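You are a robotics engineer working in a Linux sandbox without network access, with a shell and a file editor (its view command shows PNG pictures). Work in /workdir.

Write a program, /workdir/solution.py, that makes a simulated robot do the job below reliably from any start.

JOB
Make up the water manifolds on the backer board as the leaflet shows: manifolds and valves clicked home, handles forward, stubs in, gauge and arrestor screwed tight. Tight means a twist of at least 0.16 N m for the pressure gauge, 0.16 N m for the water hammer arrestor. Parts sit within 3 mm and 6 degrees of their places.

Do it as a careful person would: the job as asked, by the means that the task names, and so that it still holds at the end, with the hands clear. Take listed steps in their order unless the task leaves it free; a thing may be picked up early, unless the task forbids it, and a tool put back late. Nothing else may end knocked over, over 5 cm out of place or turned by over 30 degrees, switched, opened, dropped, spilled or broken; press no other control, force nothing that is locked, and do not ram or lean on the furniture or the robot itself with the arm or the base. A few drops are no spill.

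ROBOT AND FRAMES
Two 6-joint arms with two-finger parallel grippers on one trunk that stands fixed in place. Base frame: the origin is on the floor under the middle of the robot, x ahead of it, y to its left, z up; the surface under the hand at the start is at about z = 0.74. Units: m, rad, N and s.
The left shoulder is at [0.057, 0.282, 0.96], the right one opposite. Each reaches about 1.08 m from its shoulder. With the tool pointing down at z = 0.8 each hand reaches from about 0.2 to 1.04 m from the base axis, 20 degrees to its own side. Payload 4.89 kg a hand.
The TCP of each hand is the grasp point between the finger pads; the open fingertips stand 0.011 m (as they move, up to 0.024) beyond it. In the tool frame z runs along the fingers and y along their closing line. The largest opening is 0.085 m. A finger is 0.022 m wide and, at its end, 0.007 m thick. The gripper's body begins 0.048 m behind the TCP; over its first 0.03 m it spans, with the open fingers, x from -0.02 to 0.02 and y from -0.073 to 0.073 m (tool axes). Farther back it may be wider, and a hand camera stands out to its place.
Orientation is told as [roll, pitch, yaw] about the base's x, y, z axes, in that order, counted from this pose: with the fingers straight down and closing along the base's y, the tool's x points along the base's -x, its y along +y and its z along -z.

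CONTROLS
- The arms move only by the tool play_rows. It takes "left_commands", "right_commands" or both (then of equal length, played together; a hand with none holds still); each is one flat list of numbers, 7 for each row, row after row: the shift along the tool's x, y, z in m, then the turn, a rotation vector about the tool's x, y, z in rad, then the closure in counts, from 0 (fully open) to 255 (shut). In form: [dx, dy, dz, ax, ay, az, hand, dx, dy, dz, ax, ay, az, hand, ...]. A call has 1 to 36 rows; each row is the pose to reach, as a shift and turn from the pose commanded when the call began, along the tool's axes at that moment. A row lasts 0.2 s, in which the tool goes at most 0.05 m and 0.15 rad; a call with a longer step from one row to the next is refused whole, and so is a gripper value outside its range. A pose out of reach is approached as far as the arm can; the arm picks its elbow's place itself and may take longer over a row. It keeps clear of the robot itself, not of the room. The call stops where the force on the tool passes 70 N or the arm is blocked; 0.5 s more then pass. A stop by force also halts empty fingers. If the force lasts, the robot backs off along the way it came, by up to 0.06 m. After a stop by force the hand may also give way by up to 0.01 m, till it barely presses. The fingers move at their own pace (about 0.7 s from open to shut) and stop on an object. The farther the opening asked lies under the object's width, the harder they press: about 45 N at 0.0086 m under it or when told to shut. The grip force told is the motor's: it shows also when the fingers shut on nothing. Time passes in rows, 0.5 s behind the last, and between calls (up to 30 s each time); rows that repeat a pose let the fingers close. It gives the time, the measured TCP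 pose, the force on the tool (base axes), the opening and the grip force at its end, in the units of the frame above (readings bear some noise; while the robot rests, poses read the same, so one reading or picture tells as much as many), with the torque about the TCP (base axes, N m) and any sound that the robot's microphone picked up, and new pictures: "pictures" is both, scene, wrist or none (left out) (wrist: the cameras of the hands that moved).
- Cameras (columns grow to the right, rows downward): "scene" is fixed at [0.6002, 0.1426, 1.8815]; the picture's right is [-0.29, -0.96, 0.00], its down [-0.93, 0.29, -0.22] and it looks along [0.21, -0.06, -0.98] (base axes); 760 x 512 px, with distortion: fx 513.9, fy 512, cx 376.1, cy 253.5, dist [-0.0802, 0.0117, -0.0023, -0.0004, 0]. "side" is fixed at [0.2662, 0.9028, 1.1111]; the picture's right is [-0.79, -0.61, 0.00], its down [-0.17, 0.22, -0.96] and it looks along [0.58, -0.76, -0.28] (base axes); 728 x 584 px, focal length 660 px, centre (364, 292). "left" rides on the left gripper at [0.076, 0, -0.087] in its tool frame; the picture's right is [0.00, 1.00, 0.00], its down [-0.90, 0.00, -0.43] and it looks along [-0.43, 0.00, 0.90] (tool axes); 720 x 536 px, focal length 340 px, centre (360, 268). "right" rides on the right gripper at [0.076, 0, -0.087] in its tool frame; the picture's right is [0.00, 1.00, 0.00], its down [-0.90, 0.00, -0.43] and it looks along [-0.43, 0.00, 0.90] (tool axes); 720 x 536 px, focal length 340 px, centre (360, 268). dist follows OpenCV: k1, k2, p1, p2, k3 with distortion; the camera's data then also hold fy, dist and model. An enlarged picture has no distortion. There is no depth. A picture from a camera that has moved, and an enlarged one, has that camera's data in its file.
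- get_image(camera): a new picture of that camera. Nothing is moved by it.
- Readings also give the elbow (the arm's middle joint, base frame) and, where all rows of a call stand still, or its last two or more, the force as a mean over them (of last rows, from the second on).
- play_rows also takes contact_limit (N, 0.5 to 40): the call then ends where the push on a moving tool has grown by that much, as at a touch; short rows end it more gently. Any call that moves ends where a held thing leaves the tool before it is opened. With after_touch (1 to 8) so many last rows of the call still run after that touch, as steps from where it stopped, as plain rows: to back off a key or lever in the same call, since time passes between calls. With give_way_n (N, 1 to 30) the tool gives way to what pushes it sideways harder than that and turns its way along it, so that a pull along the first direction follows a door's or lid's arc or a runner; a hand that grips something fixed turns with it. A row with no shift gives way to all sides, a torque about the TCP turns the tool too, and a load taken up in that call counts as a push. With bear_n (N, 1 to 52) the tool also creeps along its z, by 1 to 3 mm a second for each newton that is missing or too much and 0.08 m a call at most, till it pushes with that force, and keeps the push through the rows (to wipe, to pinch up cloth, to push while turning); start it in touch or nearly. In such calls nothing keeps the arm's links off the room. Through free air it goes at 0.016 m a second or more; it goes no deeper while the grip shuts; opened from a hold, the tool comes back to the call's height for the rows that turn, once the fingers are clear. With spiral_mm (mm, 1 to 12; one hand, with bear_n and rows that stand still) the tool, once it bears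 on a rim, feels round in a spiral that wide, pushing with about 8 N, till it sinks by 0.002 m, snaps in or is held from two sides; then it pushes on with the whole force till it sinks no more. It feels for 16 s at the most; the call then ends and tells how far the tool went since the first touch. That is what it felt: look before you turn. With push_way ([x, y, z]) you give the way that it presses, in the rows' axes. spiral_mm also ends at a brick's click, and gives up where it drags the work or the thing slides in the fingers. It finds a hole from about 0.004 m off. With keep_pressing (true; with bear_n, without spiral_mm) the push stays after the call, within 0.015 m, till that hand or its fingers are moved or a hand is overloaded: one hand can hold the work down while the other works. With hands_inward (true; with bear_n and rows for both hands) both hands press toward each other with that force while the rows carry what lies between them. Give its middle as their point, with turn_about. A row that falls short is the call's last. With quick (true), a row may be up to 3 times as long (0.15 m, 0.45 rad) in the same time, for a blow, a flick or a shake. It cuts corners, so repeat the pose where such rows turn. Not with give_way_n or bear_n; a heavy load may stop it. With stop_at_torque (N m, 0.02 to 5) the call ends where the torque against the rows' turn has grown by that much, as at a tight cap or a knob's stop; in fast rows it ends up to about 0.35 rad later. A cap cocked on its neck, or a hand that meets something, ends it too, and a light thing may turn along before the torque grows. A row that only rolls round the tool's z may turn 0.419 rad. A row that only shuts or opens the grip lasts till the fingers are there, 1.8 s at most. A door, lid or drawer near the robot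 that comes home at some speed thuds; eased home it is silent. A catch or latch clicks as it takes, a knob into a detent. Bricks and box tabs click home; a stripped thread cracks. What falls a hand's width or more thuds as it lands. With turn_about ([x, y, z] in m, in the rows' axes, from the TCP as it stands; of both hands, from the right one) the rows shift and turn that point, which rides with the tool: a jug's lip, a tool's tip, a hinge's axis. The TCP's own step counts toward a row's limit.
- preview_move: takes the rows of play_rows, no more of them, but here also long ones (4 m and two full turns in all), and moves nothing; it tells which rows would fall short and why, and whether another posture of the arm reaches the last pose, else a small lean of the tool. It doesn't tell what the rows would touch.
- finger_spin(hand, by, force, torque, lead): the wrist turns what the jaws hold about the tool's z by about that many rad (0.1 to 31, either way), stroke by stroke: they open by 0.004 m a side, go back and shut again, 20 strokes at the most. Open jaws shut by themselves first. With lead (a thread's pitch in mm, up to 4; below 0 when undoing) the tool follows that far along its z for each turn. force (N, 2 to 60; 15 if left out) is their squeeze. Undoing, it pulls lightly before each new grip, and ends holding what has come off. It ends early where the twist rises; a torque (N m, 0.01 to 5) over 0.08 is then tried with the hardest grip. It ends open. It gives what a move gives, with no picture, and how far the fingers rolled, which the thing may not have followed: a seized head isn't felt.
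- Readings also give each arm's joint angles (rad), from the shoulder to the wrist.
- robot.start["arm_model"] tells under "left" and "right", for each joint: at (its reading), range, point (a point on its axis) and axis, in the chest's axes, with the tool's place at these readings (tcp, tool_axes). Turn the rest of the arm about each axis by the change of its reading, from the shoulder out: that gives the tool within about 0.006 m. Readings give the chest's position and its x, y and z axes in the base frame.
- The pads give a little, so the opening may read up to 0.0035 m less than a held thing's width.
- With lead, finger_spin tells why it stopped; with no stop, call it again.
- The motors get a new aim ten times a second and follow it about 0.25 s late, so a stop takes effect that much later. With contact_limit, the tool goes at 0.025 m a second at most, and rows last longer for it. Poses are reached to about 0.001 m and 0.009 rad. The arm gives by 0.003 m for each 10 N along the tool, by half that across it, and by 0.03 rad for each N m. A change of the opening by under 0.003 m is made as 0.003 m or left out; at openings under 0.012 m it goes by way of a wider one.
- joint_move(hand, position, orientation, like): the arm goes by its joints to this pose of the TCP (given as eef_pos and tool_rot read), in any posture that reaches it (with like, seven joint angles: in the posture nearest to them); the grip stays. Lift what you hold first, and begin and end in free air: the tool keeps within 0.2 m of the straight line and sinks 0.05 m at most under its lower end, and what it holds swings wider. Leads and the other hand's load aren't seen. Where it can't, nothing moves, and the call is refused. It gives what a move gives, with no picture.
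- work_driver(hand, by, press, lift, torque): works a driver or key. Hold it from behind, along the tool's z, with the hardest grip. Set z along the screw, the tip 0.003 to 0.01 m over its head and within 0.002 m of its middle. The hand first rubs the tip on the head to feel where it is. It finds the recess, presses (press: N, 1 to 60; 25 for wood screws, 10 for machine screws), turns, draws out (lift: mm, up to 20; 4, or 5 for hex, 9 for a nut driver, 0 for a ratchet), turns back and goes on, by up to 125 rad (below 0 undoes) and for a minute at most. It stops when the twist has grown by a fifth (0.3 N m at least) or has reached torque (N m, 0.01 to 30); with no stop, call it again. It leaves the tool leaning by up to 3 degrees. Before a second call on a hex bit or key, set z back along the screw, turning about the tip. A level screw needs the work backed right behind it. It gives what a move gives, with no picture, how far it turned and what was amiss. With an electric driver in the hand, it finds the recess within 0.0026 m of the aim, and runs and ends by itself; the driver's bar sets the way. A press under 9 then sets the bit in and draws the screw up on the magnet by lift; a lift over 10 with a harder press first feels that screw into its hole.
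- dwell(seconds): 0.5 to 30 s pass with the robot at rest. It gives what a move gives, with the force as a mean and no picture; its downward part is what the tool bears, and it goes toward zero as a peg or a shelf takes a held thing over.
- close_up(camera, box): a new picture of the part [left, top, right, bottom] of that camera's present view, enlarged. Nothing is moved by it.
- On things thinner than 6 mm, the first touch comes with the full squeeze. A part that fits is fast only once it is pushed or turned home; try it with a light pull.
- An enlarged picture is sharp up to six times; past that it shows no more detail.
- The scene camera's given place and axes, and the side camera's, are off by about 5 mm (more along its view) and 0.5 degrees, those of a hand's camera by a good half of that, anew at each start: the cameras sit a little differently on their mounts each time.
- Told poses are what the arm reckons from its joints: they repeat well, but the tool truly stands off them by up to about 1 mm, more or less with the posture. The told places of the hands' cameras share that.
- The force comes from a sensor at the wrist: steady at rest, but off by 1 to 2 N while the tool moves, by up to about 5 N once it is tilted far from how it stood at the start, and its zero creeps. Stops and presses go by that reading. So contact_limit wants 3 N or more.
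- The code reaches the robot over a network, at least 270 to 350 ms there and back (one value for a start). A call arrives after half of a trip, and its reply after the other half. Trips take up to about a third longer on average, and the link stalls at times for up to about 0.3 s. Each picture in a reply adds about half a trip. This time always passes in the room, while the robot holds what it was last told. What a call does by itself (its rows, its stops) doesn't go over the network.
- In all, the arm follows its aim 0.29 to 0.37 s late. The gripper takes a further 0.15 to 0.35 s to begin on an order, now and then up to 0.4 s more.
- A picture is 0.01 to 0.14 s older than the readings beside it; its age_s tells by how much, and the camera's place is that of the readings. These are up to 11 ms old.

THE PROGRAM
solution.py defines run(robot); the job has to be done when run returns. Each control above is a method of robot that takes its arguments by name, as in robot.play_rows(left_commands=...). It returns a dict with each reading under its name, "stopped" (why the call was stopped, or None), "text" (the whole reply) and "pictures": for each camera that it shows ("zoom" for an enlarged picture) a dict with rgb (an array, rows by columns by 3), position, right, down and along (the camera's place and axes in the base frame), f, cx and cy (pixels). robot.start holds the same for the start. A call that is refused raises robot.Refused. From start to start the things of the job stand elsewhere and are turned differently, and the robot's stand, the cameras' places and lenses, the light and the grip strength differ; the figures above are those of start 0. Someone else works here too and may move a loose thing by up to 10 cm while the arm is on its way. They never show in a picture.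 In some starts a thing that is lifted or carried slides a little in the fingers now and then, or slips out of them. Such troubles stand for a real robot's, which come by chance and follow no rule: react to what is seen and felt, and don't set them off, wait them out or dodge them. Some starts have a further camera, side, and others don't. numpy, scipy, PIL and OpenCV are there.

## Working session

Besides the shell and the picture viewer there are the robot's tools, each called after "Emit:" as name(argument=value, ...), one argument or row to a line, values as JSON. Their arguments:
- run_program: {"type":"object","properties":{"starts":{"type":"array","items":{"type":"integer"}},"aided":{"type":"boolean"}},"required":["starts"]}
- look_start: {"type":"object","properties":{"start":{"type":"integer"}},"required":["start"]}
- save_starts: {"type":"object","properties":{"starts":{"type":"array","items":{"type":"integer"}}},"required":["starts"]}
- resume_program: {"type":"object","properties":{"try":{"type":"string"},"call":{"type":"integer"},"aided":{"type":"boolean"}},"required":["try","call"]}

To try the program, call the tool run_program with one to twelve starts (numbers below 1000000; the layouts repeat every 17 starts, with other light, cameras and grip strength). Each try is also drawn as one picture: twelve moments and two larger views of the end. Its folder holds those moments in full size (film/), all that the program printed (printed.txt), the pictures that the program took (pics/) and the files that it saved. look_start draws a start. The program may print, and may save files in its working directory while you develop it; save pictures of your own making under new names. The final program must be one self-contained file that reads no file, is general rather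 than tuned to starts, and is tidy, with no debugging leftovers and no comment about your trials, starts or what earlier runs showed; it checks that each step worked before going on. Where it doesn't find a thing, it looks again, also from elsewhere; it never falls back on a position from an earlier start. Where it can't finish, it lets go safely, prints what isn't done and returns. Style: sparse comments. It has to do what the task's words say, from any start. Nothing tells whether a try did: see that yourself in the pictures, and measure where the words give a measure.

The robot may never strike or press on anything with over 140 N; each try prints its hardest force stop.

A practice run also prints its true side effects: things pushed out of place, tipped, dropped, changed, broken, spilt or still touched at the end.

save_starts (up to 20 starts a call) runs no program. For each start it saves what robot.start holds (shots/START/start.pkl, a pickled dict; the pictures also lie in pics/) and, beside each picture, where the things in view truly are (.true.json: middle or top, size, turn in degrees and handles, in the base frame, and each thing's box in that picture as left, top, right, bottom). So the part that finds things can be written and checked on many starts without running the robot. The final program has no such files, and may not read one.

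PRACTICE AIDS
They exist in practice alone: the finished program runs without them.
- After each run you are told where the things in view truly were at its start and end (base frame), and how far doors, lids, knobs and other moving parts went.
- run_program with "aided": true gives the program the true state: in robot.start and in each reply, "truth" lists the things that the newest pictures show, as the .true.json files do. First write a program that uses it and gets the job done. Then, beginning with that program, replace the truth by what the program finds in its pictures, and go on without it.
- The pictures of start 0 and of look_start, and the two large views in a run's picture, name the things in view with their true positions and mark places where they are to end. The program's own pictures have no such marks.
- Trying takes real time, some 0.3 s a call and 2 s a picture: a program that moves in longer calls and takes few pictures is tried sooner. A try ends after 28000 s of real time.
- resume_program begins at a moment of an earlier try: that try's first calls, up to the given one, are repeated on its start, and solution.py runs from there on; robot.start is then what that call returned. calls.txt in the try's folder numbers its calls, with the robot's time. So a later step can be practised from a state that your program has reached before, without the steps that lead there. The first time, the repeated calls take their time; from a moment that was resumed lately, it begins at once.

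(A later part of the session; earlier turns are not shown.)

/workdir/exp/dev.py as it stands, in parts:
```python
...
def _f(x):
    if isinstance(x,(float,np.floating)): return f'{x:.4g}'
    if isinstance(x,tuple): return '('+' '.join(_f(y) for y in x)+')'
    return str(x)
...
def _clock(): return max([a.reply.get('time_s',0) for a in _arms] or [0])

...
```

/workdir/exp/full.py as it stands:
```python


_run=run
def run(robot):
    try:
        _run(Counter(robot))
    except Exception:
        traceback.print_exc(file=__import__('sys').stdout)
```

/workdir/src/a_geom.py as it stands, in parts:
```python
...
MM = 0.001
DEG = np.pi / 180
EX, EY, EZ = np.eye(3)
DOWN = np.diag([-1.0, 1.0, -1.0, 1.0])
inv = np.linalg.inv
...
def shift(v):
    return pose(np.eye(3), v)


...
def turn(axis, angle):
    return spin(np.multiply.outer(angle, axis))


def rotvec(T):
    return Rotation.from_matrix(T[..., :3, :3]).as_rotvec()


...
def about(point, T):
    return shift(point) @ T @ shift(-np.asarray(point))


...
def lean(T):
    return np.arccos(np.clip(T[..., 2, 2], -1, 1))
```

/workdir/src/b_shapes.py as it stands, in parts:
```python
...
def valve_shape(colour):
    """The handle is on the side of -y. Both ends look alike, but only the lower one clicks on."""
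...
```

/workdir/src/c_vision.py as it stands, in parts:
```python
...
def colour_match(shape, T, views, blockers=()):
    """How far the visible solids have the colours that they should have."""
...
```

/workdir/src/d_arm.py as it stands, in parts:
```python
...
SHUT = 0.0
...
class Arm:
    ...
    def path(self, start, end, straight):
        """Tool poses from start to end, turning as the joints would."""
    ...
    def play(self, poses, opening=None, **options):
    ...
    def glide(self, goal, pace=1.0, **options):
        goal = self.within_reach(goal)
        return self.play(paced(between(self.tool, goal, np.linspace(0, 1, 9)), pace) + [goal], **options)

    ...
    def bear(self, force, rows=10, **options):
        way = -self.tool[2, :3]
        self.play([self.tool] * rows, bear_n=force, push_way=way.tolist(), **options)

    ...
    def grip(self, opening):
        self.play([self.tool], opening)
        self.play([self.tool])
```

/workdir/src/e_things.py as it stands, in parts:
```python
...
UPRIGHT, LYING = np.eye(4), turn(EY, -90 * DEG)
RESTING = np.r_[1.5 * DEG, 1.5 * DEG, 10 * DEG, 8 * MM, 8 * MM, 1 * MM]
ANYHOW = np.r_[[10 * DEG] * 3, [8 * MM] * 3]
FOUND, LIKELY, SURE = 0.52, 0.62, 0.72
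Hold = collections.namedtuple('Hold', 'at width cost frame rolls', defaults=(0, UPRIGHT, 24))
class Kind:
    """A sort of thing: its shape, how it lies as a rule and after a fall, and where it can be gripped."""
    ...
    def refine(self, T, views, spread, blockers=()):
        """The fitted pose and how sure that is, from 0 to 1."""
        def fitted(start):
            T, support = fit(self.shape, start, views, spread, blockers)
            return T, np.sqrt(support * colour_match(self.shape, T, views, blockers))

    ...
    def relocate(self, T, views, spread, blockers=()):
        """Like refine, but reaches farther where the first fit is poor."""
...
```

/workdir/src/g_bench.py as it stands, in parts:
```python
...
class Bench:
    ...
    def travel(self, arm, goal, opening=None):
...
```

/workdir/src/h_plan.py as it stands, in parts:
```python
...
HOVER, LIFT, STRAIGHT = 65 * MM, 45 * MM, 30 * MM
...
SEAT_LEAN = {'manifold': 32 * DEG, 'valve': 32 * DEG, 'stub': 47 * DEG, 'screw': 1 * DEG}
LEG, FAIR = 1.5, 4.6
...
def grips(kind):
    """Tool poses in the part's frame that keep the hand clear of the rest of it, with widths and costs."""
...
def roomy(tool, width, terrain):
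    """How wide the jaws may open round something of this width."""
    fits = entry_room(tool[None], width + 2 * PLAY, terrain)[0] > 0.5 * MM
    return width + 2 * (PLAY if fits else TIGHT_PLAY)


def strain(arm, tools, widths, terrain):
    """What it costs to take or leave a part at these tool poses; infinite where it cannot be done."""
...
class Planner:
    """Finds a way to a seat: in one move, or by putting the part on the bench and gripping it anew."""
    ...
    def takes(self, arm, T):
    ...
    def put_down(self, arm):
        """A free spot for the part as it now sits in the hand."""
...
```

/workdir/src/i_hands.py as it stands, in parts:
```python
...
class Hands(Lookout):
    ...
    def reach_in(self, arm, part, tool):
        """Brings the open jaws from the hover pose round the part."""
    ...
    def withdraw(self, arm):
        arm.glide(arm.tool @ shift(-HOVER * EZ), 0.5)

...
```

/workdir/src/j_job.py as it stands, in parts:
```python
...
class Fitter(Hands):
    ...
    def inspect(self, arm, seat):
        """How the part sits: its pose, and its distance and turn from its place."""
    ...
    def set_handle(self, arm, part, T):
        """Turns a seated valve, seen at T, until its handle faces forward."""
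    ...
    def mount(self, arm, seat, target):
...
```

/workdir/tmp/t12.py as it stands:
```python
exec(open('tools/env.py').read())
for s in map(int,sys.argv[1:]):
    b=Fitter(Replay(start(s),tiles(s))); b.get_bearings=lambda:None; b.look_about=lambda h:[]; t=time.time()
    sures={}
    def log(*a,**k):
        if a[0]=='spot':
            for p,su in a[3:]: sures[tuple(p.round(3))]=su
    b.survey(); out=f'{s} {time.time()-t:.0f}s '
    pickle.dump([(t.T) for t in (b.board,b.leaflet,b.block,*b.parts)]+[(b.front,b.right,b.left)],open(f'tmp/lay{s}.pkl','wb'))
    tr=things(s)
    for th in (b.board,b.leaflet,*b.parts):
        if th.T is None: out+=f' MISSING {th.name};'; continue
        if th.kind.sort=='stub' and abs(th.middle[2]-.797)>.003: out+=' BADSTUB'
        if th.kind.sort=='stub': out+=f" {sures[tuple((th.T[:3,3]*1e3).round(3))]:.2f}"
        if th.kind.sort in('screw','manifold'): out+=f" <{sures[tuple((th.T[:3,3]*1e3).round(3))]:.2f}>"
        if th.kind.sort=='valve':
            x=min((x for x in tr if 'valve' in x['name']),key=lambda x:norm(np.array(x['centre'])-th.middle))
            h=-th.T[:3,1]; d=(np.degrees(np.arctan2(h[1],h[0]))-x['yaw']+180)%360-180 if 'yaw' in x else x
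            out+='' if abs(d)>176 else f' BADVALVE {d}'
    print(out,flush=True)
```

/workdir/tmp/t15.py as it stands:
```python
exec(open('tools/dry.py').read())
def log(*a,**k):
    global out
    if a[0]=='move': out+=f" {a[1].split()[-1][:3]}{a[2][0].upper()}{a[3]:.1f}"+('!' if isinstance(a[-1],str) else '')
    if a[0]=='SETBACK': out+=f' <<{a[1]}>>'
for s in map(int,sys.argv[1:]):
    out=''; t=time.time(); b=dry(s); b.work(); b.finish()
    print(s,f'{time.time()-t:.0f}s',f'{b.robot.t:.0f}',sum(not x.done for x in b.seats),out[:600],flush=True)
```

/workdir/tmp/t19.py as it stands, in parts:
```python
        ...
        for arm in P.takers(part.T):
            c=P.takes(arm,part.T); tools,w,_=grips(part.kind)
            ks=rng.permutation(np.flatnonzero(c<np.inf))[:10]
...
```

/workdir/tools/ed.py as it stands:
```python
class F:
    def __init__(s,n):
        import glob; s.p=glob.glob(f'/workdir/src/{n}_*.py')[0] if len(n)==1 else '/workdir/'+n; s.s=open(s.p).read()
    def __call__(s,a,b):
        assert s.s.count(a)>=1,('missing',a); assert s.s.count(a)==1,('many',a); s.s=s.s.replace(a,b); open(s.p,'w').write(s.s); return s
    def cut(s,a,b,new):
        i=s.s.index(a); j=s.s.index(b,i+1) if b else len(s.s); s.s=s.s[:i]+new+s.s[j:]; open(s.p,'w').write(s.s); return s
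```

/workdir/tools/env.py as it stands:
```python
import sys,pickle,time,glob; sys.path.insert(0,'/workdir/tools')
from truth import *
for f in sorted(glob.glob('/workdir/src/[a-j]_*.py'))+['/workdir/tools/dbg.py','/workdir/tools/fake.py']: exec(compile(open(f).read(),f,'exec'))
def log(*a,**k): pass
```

View /workdir/tmp/o.png

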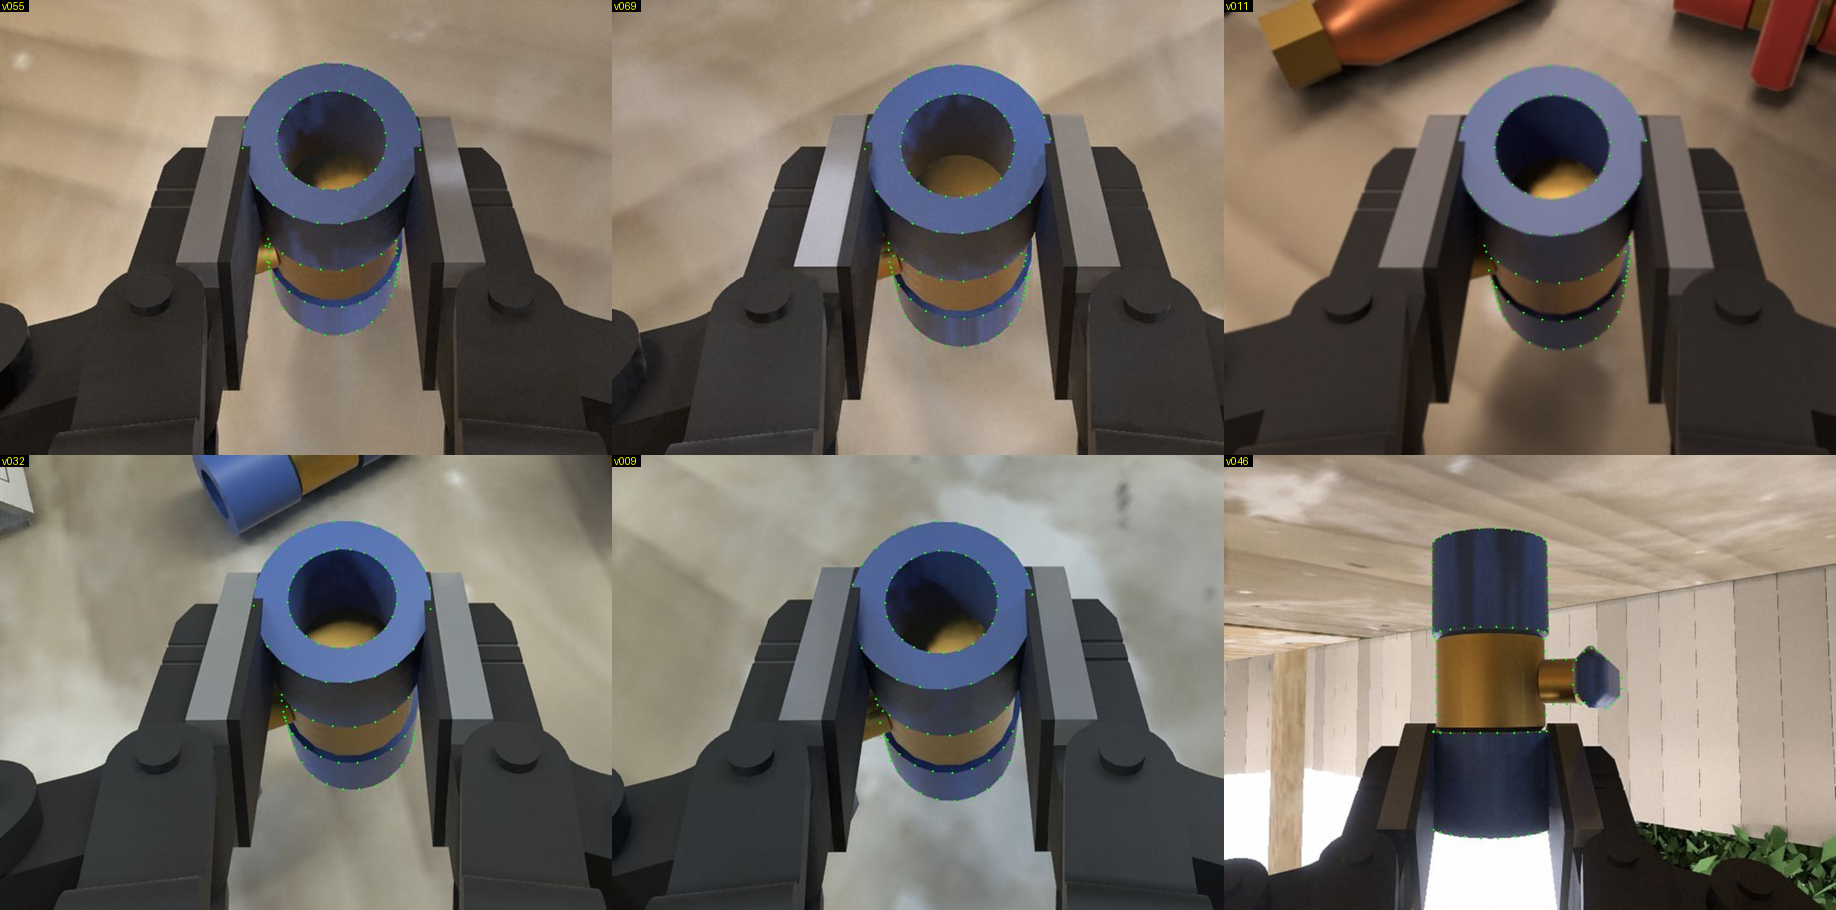

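```bash
cd /workdir; export OMP_NUM_THREADS=1
python - <<'E'
import sys; sys.path.insert(0,'tools')
from ed import F
e=F('e')
e("Hold = collections.namedtuple('Hold', 'at width cost frame rolls', defaults=(0, UPRIGHT, 24))",
  "Hold = collections.namedtuple('Hold', 'at width cost frame rolls firm', defaults=(0, UPRIGHT, 24, True))")
e('''        kinds['valve', colour] = Kind(word + ' valve', valve_shape(colour), colour, [UPRIGHT, rolled[0]], rolled[1:],
                                      [Hold((0, 0, 21), 26.5), Hold((0, 0, -21), 26.5, 0, DOWN)], 'valve')
''','''        holds = [Hold((0, 0, 21), 25, 0, turn(EZ, 22.5 * DEG), 8), Hold((0, 0, 21), 26.3, 0.2, firm=False),
                 Hold((0, 0, -21), 26.3, 0.2, DOWN, firm=False)]
        kinds['valve', colour] = Kind(word + ' valve', valve_shape(colour), colour, [UPRIGHT, rolled[0]], rolled[1:],
                                      holds, 'valve')
''')
e('Hold((0, 0, 7), 23, 3)]','Hold((0, 0, 7), 23, 3, firm=False)]')
e('''    def refine(self, T, views, spread, blockers=()):
        """The fitted pose and how sure that is, from 0 to 1."""''','''    def refine(self, T, views, spread, blockers=(), loose=False):
        """The fitted pose and how sure that is, from 0 to 1. A loose valve's handle may be on any side."""''')
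e('''        if self.sort == 'valve' and FOUND / 2 < tried[0][1] < SURE + 0.08:
            turned = about(tried[0][0][:3, 3], turn(EZ, np.arange(1, 18) * 20 * DEG)) @ tried[0][0]
            tried.append(fitted(max(turned, key=lambda T: colour_match(self.shape, T, views, blockers))))
''','''        if self.sort == 'valve' and loose and FOUND / 2 < tried[0][1] < SURE + 0.08:
            turned = tried[0][0] @ turn(EZ, np.arange(1, 18) * 20 * DEG)
            T, sure = fitted(max(turned, key=lambda T: colour_match(self.shape, T, views, blockers)))
            tried.append((T, sure - 0.03))
''')
e("ANYHOW if fallen else RESTING, known))","ANYHOW if fallen else RESTING, known, True))")
e('''    def relocate(self, T, views, spread, blockers=()):''','''    def relocate(self, T, views, spread, blockers=(), loose=False):''')
e("best = self.refine(T, views, spread, blockers)","best = self.refine(T, views, spread, blockers, loose)")
e("maps, reach)[0], views, spread, blockers)","maps, reach)[0], views, spread, blockers, loose)")
E
grep -n "about(tried" keep/src_2135/e_things.py; sed -n '/def best/,/return sorted/p' src/e_things.py | head -5
```

```text
92:            turned = about(tried[0][0][:3, 3], turn(EZ, np.arange(1, 18) * 20 * DEG)) @ tried[0][0]
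    def best(self, poses, view, stuffs, count, known, fallen):
        shape, found = self.shape, []
        scores, middles = stuffs.score(shape, poses, 60), apply(poses, shape.middle)
        spread = np.r_[np.array([fallen, fallen, 1]) * 5 * MM / shape.radius, 4 * MM, 4 * MM, 0]
        for tries in range(count + 8):
```

```bash
cd /workdir; export OMP_NUM_THREADS=1; python - <<'E'
import sys; sys.path.insert(0,'tools')
from ed import F
e=F('e')
e('''            turned = tried[0][0] @ turn(EZ, np.arange(1, 18) * 20 * DEG)
''','''            T = tried[0][0]
            turned = [about(T[:3, 3], turn(EZ, np.pi)) @ T, *T @ turn(EZ, np.arange(1, 18) * 20 * DEG)]
''')
i=F('i')
i("kind.relocate(part.T, [view], RESTING, others)","kind.relocate(part.T, [view], RESTING, others, part.handled is None)")
i("else part.T, [view], ANYHOW, others)","else part.T, [view], ANYHOW, others, True)")
h=F('h')
h('''with widths and costs."""''','''with widths, costs and firmness."""''')
h("found.append((tools[good], np.full(good.sum(), width), cost[good]))","found.append((tools[good], np.full(good.sum(), width), cost[good], np.full(good.sum(), hold.firm)))")
h("tools, widths, costs = grips(self.kind)","tools, widths, costs, _ = grips(self.kind)")
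h('''        tools, widths, _ = grips(self.kind)
        moves = []
        for arm in self.bench.arms:
            take = self.takes(arm, source)
''','''        tools, widths, _, firm = grips(self.kind)
        moves = []
        for arm in self.bench.arms:
            take = np.where(firm | (not final), self.takes(arm, source), np.inf)
''')
h('''        steep = lean(seat @ grips(self.kind)[0] @ DOWN) < SEAT_LEAN[self.kind.sort]
''','''        tools, _, _, firm = grips(self.kind)
        steep = firm & (lean(seat @ tools @ DOWN) < SEAT_LEAN[self.kind.sort])
''')
h("LEG, FAIR = 1.5, 4.6","LEG, FAIR = 1.5, 4.8")
j=F('j')
j('''        for force in (38, 46, 52):
            if 'snap' not in arm.heard:
                arm.bear(force)
                log('press', force, (arm.tool - tools[cost.argmin()])[:3, 3] * 1e3, arm.force - idle)
''','''        for _ in range(9):
            if 'snap' not in arm.heard and arm.force[2] - idle[2] < 52:
                arm.play(shift(np.outer([1, 2, 3, 3], -0.9 * MM * EZ)) @ arm.tool)
                log('press', (arm.tool - tools[cost.argmin()])[:3, 3] * 1e3, arm.force - idle)
''')
j.cut('    def set_handle(self','    def mount(self','''    def set_handle(self, arm, part, T):
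        """Turns a seated valve, seen at T, until its handle faces forward."""
        tools, widths, costs, firm = grips(part.kind)
        terrain = self.terrain(part)
        costs = costs[firm] + sum(strain(arm, U @ tools[firm], widths[firm], terrain) for U in (T, part.T))
        if costs.min() < np.inf:
            hold = T @ tools[firm][costs.argmin()]
            self.travel(arm, hold @ shift(-HOVER * EZ), roomy(hold, 26 * MM, terrain))
            self.reach_in(arm, part, hold)
            opening = arm.opening
            arm.grip(SHUT)
            arm.glide(about(T[:3, 3], turn(EZ, rotvec(part.T @ inv(T))[2])) @ arm.tool, 0.1)
            arm.grip(opening)
            self.withdraw(arm)

''')
j('''        if fast and sort == 'valve' and off < np.inf and turned > 4 * DEG:
            self.set_handle(arm, part, T)
            T, off, turned = self.inspect(arm, seat)
''','''        for _ in range(2):
            if fast and sort == 'valve' and off < np.inf and abs(rotvec(T @ inv(part.T))[2]) > 3 * DEG:
                self.set_handle(arm, part, T)
                T, off, turned = self.inspect(arm, seat)
''')
E
sed -i 's/tools,w,_=grips/tools,w,_,_=grips/' tmp/t19.py; sed -i "s/pickle.dump(\[(t.T)/0 and pickle.dump([(t.T)/" tmp/t12.py
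(timeout 570 python tmp/t12.py 0 1 3 5 6 7 8 9 10 11 13 14 15 16 | grep -c -E "BAD|MISS" > tmp/a.txt 2>&1; timeout 300 python tmp/t15.py 0 1 2 3 4 5 >> tmp/a.txt 2>&1) &  timeout 570 python tmp/t15.py 6 7 8 9 10 11 12 13 14 15 16 > tmp/b.txt 2>&1; wait; cat tmp/a.txt tmp/b.txt | sed 's/man.*gau[LR][0-9.]*!//; s/stu[LR]0\..!//g'
```

```text
1
0 43s 714 0   valL5.8 valL0.2! valL6.0 valL0.2! valL6.2 valL0.3! valL9.3 valL0.2! valL7.2 valL1.5! valL10.3 valL6.7 valL1.0!    stuR1.0! stuR1.0! 
1 50s 755 0   valL5.8 valL0.1! valL5.9 valL0.1! valL7.9 valL0.1! valL8.5 valL5.9 valL0.1! valL6.7 valL0.1! valL6.8 valL0.1!      
2 38s 679 0   valL5.9 valL0.1! valL5.9 valL0.1! valL5.7 valL0.1! valL6.2 valL0.1! valL6.0 valL0.1! valL6.0 valL0.1!      
3 43s 745 0   valL5.7 valL0.1! valL5.7 valL0.1! valL5.8 valL0.1! valL6.5 valL0.7! valL5.8 valL0.1! valL8.4 valL0.1!  stuL2.9!    
Traceback (most recent call last):
  File "/workdir/tmp/t15.py", line 7, in <module>
    out=''; t=time.time(); b=dry(s); b.work(); b.finish()
                                     ~~~~~~^^
  File "/workdir/src/j_job.py", line 226, in work
    lost += self.empty_hands()
            ~~~~~~~~~~~~~~~~^^
  File "/workdir/src/j_job.py", line 213, in empty_hands
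    self.stand(arm, Planner(self, arm.held, arm.tool).put_down(arm), seen=False)
                    ~~~~~~~^^^^^^^^^^^^^^^^^^^^^^^^^^
  File "/workdir/src/h_plan.py", line 87, in __init__
    self.finishers = [arm for arm in bench.arms if self.takes(arm, seat)[steep].min() < np.inf]
                                                   ~~~~~~~~~~~~~~~~~~~~~~~~~~~~~~~~^^
ValueError: zero-size array to reduction operation minimum which has no identity
6 53s 758 0   valL5.9 valL0.1! valL5.8 valL0.1! valL6.0 valL0.1! valR6.7 valL0.2! valL6.0 valL0.1! valL8.4 valL5.8 valL0.2!      
7 49s 744 0   valL5.9 valL0.1! valL6.1 valL0.1! valL6.2 valL0.1! valL8.6 valL5.9 valL0.1! valL5.7 valL0.1! valL9.4 valL6.8 valL0.1!      
8 42s 724 0   valL5.7 valL0.1! valL6.2 valL0.2! valL6.2 valL0.2! valL6.2 valL0.2! valL5.8 valL0.1! valL5.8 valL0.1!      
9 42s 714 0   valL6.0 valL0.2! valL5.9 valL0.2! valL6.2 valL0.3! valL8.9 valL6.0 valL0.3! valL6.1 valL0.2! valL6.2 valL0.2!      
10 46s 691 0   valL5.9 valL0.2! valL5.9 valL0.1! valL6.2 valL0.3! valR6.3 valR0.1! valL6.4 valR0.6! valR6.4 valR0.2!      
11 46s 742 0   valL5.9 valL0.3! valL5.9 valL0.2! valL8.4 valL5.8 valL0.2! valL9.6 valL6.9 valL0.2! valL6.6 valL1.0! valL6.3 valL0.5!      
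12 40s 727 0   valL5.7 valL0.1! valL5.8 valL0.1! valL5.9 valL0.1! valL9.9 valL6.7 valL0.1! valL5.7 valL0.1! valL5.8 valL0.1!   stuR1.1!   
13 50s 730 0   valL5.9 valL0.2! valL6.0 valL0.2! valL7.0 valL0.2! valL9.5 valL6.8 valL0.2! valL6.7 valL1.1! valL6.7 valL0.9!      
14 43s 708 0   valL5.9 valL0.2! valL5.8 valL0.2! valL5.9 valL0.1! valL6.1 valL0.3! valL6.9 valL1.3! valL6.6 valL0.9!      
15 44s 737 0   valL6.0 valL0.1! valL6.0 valL0.1! valL8.7 valL5.9 valL0.1! valL9.5 valL6.8 valL0.1! valL5.8 valL0.1! valL6.3 valL0.1!      
16 42s 680 0   valL6.2 valL0.4! valL6.1 valL0.3! valL6.1 valL0.3! valL9.6 valL7.0 valL0.2! valL5.9 valL0.3! valL6.1 valL0.2!      
```

```bash
cd /workdir; export OMP_NUM_THREADS=1; python - <<'E'
import sys; sys.path.insert(0,'tools')
from ed import F
h=F('h')
h("if self.takes(arm, seat)[steep].min() < np.inf]","if (self.takes(arm, seat)[steep] < np.inf).any()]")
j=F('j')
j("Planner(self, arm.held, arm.tool).put_down(arm)","Planner(self, arm.held, arm.tool @ arm.in_hand).put_down(arm)")
E
(timeout 570 python tmp/t12.py 0 1 3 5 6 7 8 9 10 11 13 14 15 16 | grep -E "BAD|MISS" > tmp/a.txt 2>&1 ) &  timeout 570 python tmp/t15.py 4 5 > tmp/b.txt 2>&1; wait; cat tmp/a.txt tmp/b.txt
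```

```text
0 15s  <0.88> <0.84> <0.89> <0.95> BADVALVE 174.78055678980354 0.92 0.90 0.89 0.88 0.85 0.83
4 43s 745 0  manR0.7! manR7.8 manR0.2! arrL12.3 <<the water hammer arrestor sits badly in the hand>> arrL6.0 arrL0.0! gauR0.1! valL5.7 valL0.1! valL5.9 valL0.1! valL5.9 valL0.1! valL9.4 valL6.5 valL0.8! valL5.8 valL0.1! valL8.8 valL6.0 valL0.2! stuR0.9! stuR0.0! stuR0.0! stuR0.0! stuR0.0! stuR0.0!
5 41s 707 0  manL0.4! manR9.6 manR7.0 manR0.2! arrL5.1 arrL0.0! gauL0.4! valL5.8 valL0.0! valL5.9 valL0.1! valL6.0 valL0.1! valR6.8 valL0.1! valL5.7 valL0.1! valL6.0 valL0.1! stuL0.3! stuR0.1! stuR0.0! stuR0.1! stuR0.1! stuR0.1!
```

```bash
cd /workdir; cat > tools/rep.sh <<'E'
#!/bin/sh
# rep.sh run : only the notable lines
for d in /workdir/runs/$1_*; do echo "== $d"; python - $d <<'P'
import sys,re
n=0
for l in open(sys.argv[1]+'/printed.txt'):
    l=l.rstrip(); w=l.split()
    if not w: continue
    if re.match(r'\d+ move',l): n+=1; last=l; continue
    if re.match(r'\d+ (host|over|grip|entered|stand|bear|spot|calibrate|in hand|sight|SEATED)',l):
        m=re.match(r'\d+ (host|in hand|sight|SEATED) [a-z ]+ ([\d.]+) \[([^\]]*)\] ?\[?([^\[\]]*)',l)
        if not m: continue
        d=max(abs(float(x)) for x in m[3].split()); a=max(abs(float(x)) for x in m[4].split())
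        if float(m[2])>.7 and d<(6 if m[1]=='sight' else 3) and a<(3 if m[1]=='SEATED' else 6): continue
    if 'heard: snap' in l and 'stopped' not in l or 'finger_spin' in l: continue
    print(l[:190])
print(n,'moves')
P
done
E
chmod +x tools/rep.sh; python - <<'E'
import sys; sys.path.insert(0,'/workdir/tools')
from ed import F
f=F('exp/dev.py')
f("    print(f'{_clock():.0f}',*[_f(x) for x in a],tag,flush=True)","    print(f'{_clock():.0f}',*[_f(x) for x in a],tag,flush=True)")
f=F('exp/full.py')
f('''        traceback.print_exc(file=__import__('sys').stdout)''','''        traceback.print_exc(file=__import__('sys').stdout)
    print(' '*2200+'.')''')
E
./mk exp/full.py
```

```text
(no output)
```

Emit:
run_program(
  starts=[17,20,26,29],
)

```text
start 17: the program ran to its end; ended at 1449 s after 576 calls; force stops 0; side effects: none; picture: runs/019_start17/film.png
truly, at the start (base frame, m): backer board middle [0.825, 0.027, 0.76], turned 88.0 degrees; pipe stub middle [0.847, -0.237, 0.797], turned 173.0 degrees; pipe stub middle [0.894, -0.298, 0.797], turned 173.0 degrees; pipe stub middle [0.834, -0.347, 0.797], turned 173.0 degrees; pipe stub middle [0.901, -0.244, 0.797], turned 173.0 degrees; pipe stub middle [0.841, -0.292, 0.797], turned 173.0 degrees; pipe stub middle [0.888, -0.353, 0.797], turned 173.0 degrees; cold manifold middle [0.996, 0.008, 0.768], turned -79.0 degrees; cold shutoff valve middle [0.973, 0.379, 0.755], turned 68.0 degrees; cold shutoff valve middle [0.81, 0.3, 0.755], turned -135.0 degrees; cold shutoff valve middle [0.769, 0.545, 0.755], turned -28.0 degrees; cold shutoff valve middle [0.827, 0.443, 0.755], turned -70.0 degrees; pressure gauge middle [0.895, 0.549, 0.761], turned 74.0 degrees; hot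 manifold middle [0.669, -0.196, 0.753], turned -88.0 degrees; hot shutoff valve middle [1.014, 0.296, 0.755], turned -103.0 degrees; hot shutoff valve middle [0.714, 0.397, 0.755], turned 62.0 degrees
truly, at the end (base frame, m): backer board middle [0.821, 0.025, 0.76], turned 90.0 degrees; pipe stub middle [0.771, 0.075, 0.889], turned -155.0 degrees; pipe stub middle [0.77, -0.09, 0.889], turned -179.0 degrees; pipe stub middle [0.771, 0.02, 0.889], turned -148.0 degrees; pipe stub middle [0.77, -0.034, 0.889], turned -168.0 degrees; pipe stub middle [0.869, -0.036, 0.889], turned -173.0 degrees; pipe stub middle [0.87, -0.09, 0.889], turned -162.0 degrees; cold manifold middle [0.771, 0.014, 0.794], turned 90.0 degrees; cold shutoff valve middle [0.778, 0.02, 0.833], turned 88.0 degrees; cold shutoff valve middle [0.778, -0.035, 0.833], turned 89.0 degrees; cold shutoff valve middle [0.777, -0.09, 0.833], turned 89.0 degrees; cold shutoff valve middle [0.778, 0.075, 0.833], turned 88.0 degrees; pressure gauge middle [0.772, 0.15, 0.822], turned 22.0 degrees; hot manifold middle [0.87, -0.041, 0.794], turned 90.0 degrees; hot shutoff valve middle [0.877, -0.036, 0.833], turned 89.0 degrees; hot shutoff valve middle [0.877, -0.09, 0.833], turned 89.0 degrees
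7  0.04  0.05] [-0.05 -0.29  0.01] [131]
1424 host hot valve 0.9398 [-1.3   0.47 -0.09] [ 0.02  0.05 -0.29] [132]
1426 over [-0.22  0.37 27.28] 
1435 entered [-0.32 -0.23 -0.82] [ 0.96 -0.56 13.49] 
1444 SEATED hot stub 0.9947 [ 0.91 -0.12 -1.1 ] [ 0.47 -1.21  0.  ] [133]
Not done: pressure gauge
                                                                                                                                                                                                                                                                                                                                                                                                                                                                                                                                                                                                                                                                                                                                                                                                                                                                                                                                                                                                                                                                                                                                                                                                                                                                                                                                                                                                                                                                                                                                                                                                                                                                                                                                                                                                                                                                                                                                                                                                                                                                                                                                                                                      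                                                                                                  .

start 20: the program ran to its end; ended at 1404 s after 556 calls; force stops 0; side effects: none; picture: runs/019_start20/film.png
truly, at the start (base frame, m): backer board middle [0.762, -0.016, 0.76], turned -94.0 degrees; pipe stub middle [0.818, -0.295, 0.797], turned -173.0 degrees; pipe stub middle [0.878, -0.344, 0.797], turned -173.0 degrees; pipe stub middle [0.83, -0.404, 0.797], turned -173.0 degrees; pipe stub middle [0.871, -0.289, 0.797], turned -173.0 degrees; pipe stub middle [0.824, -0.35, 0.797], turned -173.0 degrees; pipe stub middle [0.884, -0.398, 0.797], turned -173.0 degrees; cold manifold middle [0.954, -0.035, 0.768], turned -74.0 degrees; cold shutoff valve middle [0.646, 0.417, 0.755], turned -151.0 degrees; cold shutoff valve middle [0.78, 0.282, 0.755], turned -61.0 degrees; cold shutoff valve middle [0.62, 0.305, 0.755], turned -63.0 degrees; cold shutoff valve middle [0.915, 0.34, 0.755], turned 138.0 degrees; pressure gauge middle [0.754, 0.389, 0.761], turned -91.0 degrees; hot manifold middle [1.001, -0.382, 0.753], turned 69.0 degrees; hot shutoff valve middle [0.815, 0.502, 0.755], turned 158.0 degrees; hot shutoff valve middle [0.938, 0.21, 0.755], turned -27.0 degrees
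truly, at the end (base frame, m): backer board middle [0.762, -0.016, 0.76], turned -95.0 degrees; pipe stub middle [0.816, 0.04, 0.889], turned -130.0 degrees; pipe stub middle [0.808, -0.07, 0.889], turned -155.0 degrees; pipe stub middle [0.821, 0.095, 0.889], turned -139.0 degrees; pipe stub middle [0.812, -0.015, 0.889], turned -147.0 degrees; pipe stub middle [0.717, 0.049, 0.89], turned -142.0 degrees; pipe stub middle [0.721, 0.103, 0.89], turned -135.0 degrees; cold manifold middle [0.813, -0.009, 0.794], turned -95.0 degrees; cold shutoff valve middle [0.805, -0.014, 0.833], turned -95.0 degrees; cold shutoff valve middle [0.814, 0.095, 0.833], turned -95.0 degrees; cold shutoff valve middle [0.809, 0.04, 0.833], turned -95.0 degrees; cold shutoff valve middle [0.8, -0.069, 0.833], turned -95.0 degrees; pressure gauge middle [0.801, -0.145, 0.822], turned -179.0 degrees; hot manifold middle [0.718, 0.055, 0.795], turned -95.0 degrees; hot shutoff valve middle [0.715, 0.104, 0.834], turned -95.0 degrees; hot shutoff valve middle [0.71, 0.049, 0.834], turned -95.0 degrees
m so far: 31 N']
   > play_rows ['hardest press of base, trunk or arm so far: 31 N']
   > play_rows ['hardest press of base, trunk or arm so far: 31 N']
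1399 SEATED hot stub 0.9947 [1.49 0.92 0.14] [ 0.41 -0.67 -0.  ] [128]
   > play_rows ['hardest press of base, trunk or arm so far: 31 N']
Done.
                                                                                                                                                                                                                                                                                                                                                                                                                                                                                                                                                                                                                                                                                                                                                                                                                                                                                                                                                                                                                                                                                                                                                                                                                                                                                                                                                                                                                                                                                                                                                                                                                                                                                                                                                                                                                                                                                                                                                                                                                                                                                                                                                                                                                                                                                        .

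start 26: the program ran to its end; ended at 1420 s after 577 calls; force stops 0; side effects: none; picture: runs/019_start26/film.png
truly, at the start (base frame, m): backer board middle [0.637, 0.049, 0.76], turned 90.0 degrees; pipe stub middle [0.639, -0.196, 0.797], turned 168.0 degrees; pipe stub middle [0.68, -0.261, 0.797], turned 168.0 degrees; pipe stub middle [0.616, -0.304, 0.797], turned 168.0 degrees; pipe stub middle [0.692, -0.207, 0.797], turned 168.0 degrees; pipe stub middle [0.628, -0.25, 0.797], turned 168.0 degrees; pipe stub middle [0.669, -0.314, 0.797], turned 168.0 degrees; cold manifold middle [0.826, -0.008, 0.768], turned -96.0 degrees; cold shutoff valve middle [0.758, 0.403, 0.755], turned -171.0 degrees; cold shutoff valve middle [0.784, 0.31, 0.755], turned 49.0 degrees; cold shutoff valve middle [0.553, 0.393, 0.755], turned 176.0 degrees; cold shutoff valve middle [0.472, 0.242, 0.755], turned 99.0 degrees; pressure gauge middle [0.689, 0.332, 0.761], turned 12.0 degrees; hot manifold middle [0.822, -0.305, 0.753], turned -65.0 degrees; hot shutoff valve middle [0.607, 0.302, 0.755], turned 29.0 degrees; hot shutoff valve middle [0.659, 0.435, 0.755], turned -141.0 degrees
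truly, at the end (base frame, m): backer board middle [0.637, 0.048, 0.76], turned 90.0 degrees; pipe stub middle [0.586, -0.067, 0.889], turned 176.0 degrees; pipe stub middle [0.587, -0.012, 0.889], turned -168.0 degrees; pipe stub middle [0.587, 0.098, 0.889], turned -168.0 degrees; pipe stub middle [0.586, 0.043, 0.889], turned -173.0 degrees; pipe stub middle [0.687, -0.066, 0.889], turned 179.0 degrees; pipe stub middle [0.669, -0.314, 0.797], turned 168.0 degrees; cold manifold middle [0.587, 0.038, 0.794], turned 90.0 degrees; cold shutoff valve middle [0.594, -0.011, 0.833], turned 90.0 degrees; cold shutoff valve middle [0.594, -0.067, 0.833], turned 89.0 degrees; cold shutoff valve middle [0.594, 0.043, 0.833], turned 89.0 degrees; cold shutoff valve middle [0.594, 0.099, 0.833], turned 91.0 degrees; pressure gauge middle [0.587, 0.174, 0.822], turned -83.0 degrees; hot manifold middle [0.687, -0.018, 0.794], turned 90.0 degrees; hot shutoff valve middle [0.631, 0.279, 0.761], turned -8.0 degrees; hot shutoff valve middle [0.694, -0.067, 0.833], turned 89.0 degrees
    0.29] [-0.05  0.12  0.  ] [126]
1396 host hot valve 0.9235 [ 0.14  1.12 -0.06] [-0.01  0.05 -0.41] [127]
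1399 over [ 0.25  0.03 27.59] 
1408 entered [ 0.75  0.13 -0.61] [-0.62 -0.44 13.73] 
1416 SEATED hot stub 0.9947 [ 1.2   0.46 -1.53] [ 0.29 -0.55 -0.  ] [128]
Not done: hot valve, hot stub
                                                                                                                                                                                                                                                                                                                                                                                                                                                                                                                                                                                                                                                                                                                                                                                                                                                                                                                                                                                                                                                                                                                                                                                                                                                                                                                                                                                                                                                                                                                                                                                                                                                                                                                                                                                                                                                                                                                                                                                                                                                                                                                                                                                                                                                                                        .

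start 29: the program ran to its end; ended at 1325 s after 561 calls; force stops 0; side effects: none; picture: runs/019_start29/film.png
truly, at the start (base frame, m): backer board middle [0.752, 0.031, 0.76], turned -88.0 degrees; pipe stub middle [0.694, -0.249, 0.797], turned -176.0 degrees; pipe stub middle [0.751, -0.3, 0.797], turned -176.0 degrees; pipe stub middle [0.701, -0.358, 0.797], turned -176.0 degrees; pipe stub middle [0.748, -0.245, 0.797], turned -176.0 degrees; pipe stub middle [0.697, -0.303, 0.797], turned -176.0 degrees; pipe stub middle [0.755, -0.355, 0.797], turned -176.0 degrees; cold manifold middle [0.884, 0.093, 0.768], turned 90.0 degrees; cold shutoff valve middle [0.694, 0.273, 0.755], turned -93.0 degrees; cold shutoff valve middle [1.005, 0.34, 0.755], turned -156.0 degrees; cold shutoff valve middle [0.551, 0.15, 0.755], turned -75.0 degrees; cold shutoff valve middle [0.796, 0.527, 0.755], turned 94.0 degrees; pressure gauge middle [0.854, 0.349, 0.761], turned -56.0 degrees; hot manifold middle [0.996, -0.261, 0.753], turned -26.0 degrees; hot shutoff valve middle [0.597, 0.309, 0.755], turned -118.0 degrees; hot shutoff valve middle [0.725, 0.336, 0.755], turned -73.0 degrees
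truly, at the end (base frame, m): backer board middle [0.751, 0.034, 0.76], turned -88.0 degrees; pipe stub middle [0.796, 0.15, 0.889], turned -155.0 degrees; pipe stub middle [0.802, -0.015, 0.889], turned -154.0 degrees; pipe stub middle [0.8, 0.04, 0.889], turned -149.0 degrees; pipe stub middle [0.798, 0.095, 0.889], turned -152.0 degrees; pipe stub middle [0.696, 0.147, 0.889], turned -146.0 degrees; pipe stub middle [0.698, 0.092, 0.889], turned -134.0 degrees; cold manifold middle [0.8, 0.046, 0.794], turned -88.0 degrees; cold shutoff valve middle [0.791, 0.095, 0.833], turned -88.0 degrees; cold shutoff valve middle [0.795, -0.015, 0.833], turned -88.0 degrees; cold shutoff valve middle [0.789, 0.15, 0.833], turned -89.0 degrees; cold shutoff valve middle [0.793, 0.04, 0.833], turned -88.0 degrees; pressure gauge middle [0.805, -0.09, 0.822], turned -82.0 degrees; hot manifold middle [0.698, 0.098, 0.794], turned -88.0 degrees; hot shutoff valve middle [0.691, 0.092, 0.833], turned -88.0 degrees; hot shutoff valve middle [0.689, 0.147, 0.833], turned -88.0 degrees
nd hot stub 0.9879 [-0.07 -0.    0.06] [-0.04  0.02  0.  ] [130]
1302 host hot valve 0.8823 [ 0.1  -0.28  0.1 ] [-0.01  0.01  0.11] [131]
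1304 over [ 0.06 -0.18 27.47] 
1313 entered [ 0.16 -0.18 -0.53] [-1.48 -1.11 14.94] 
1321 SEATED hot stub 1 [ 0.32  0.59 -0.83] [ 0.24 -0.37  0.  ] [132]
Done.
                                                                                                                                                                                                                                                                                                                                                                                                                                                                                                                                                                                                                                                                                                                                                                                                                                                                                                                                                                                                                                                                                                                                                                                                                                                                                                                                                                                                                                                                                                                                                                                                                                                                                                                                                                                                                                                                                                                                                                                                                                                                                                                                                                                                                                                                                        .
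```

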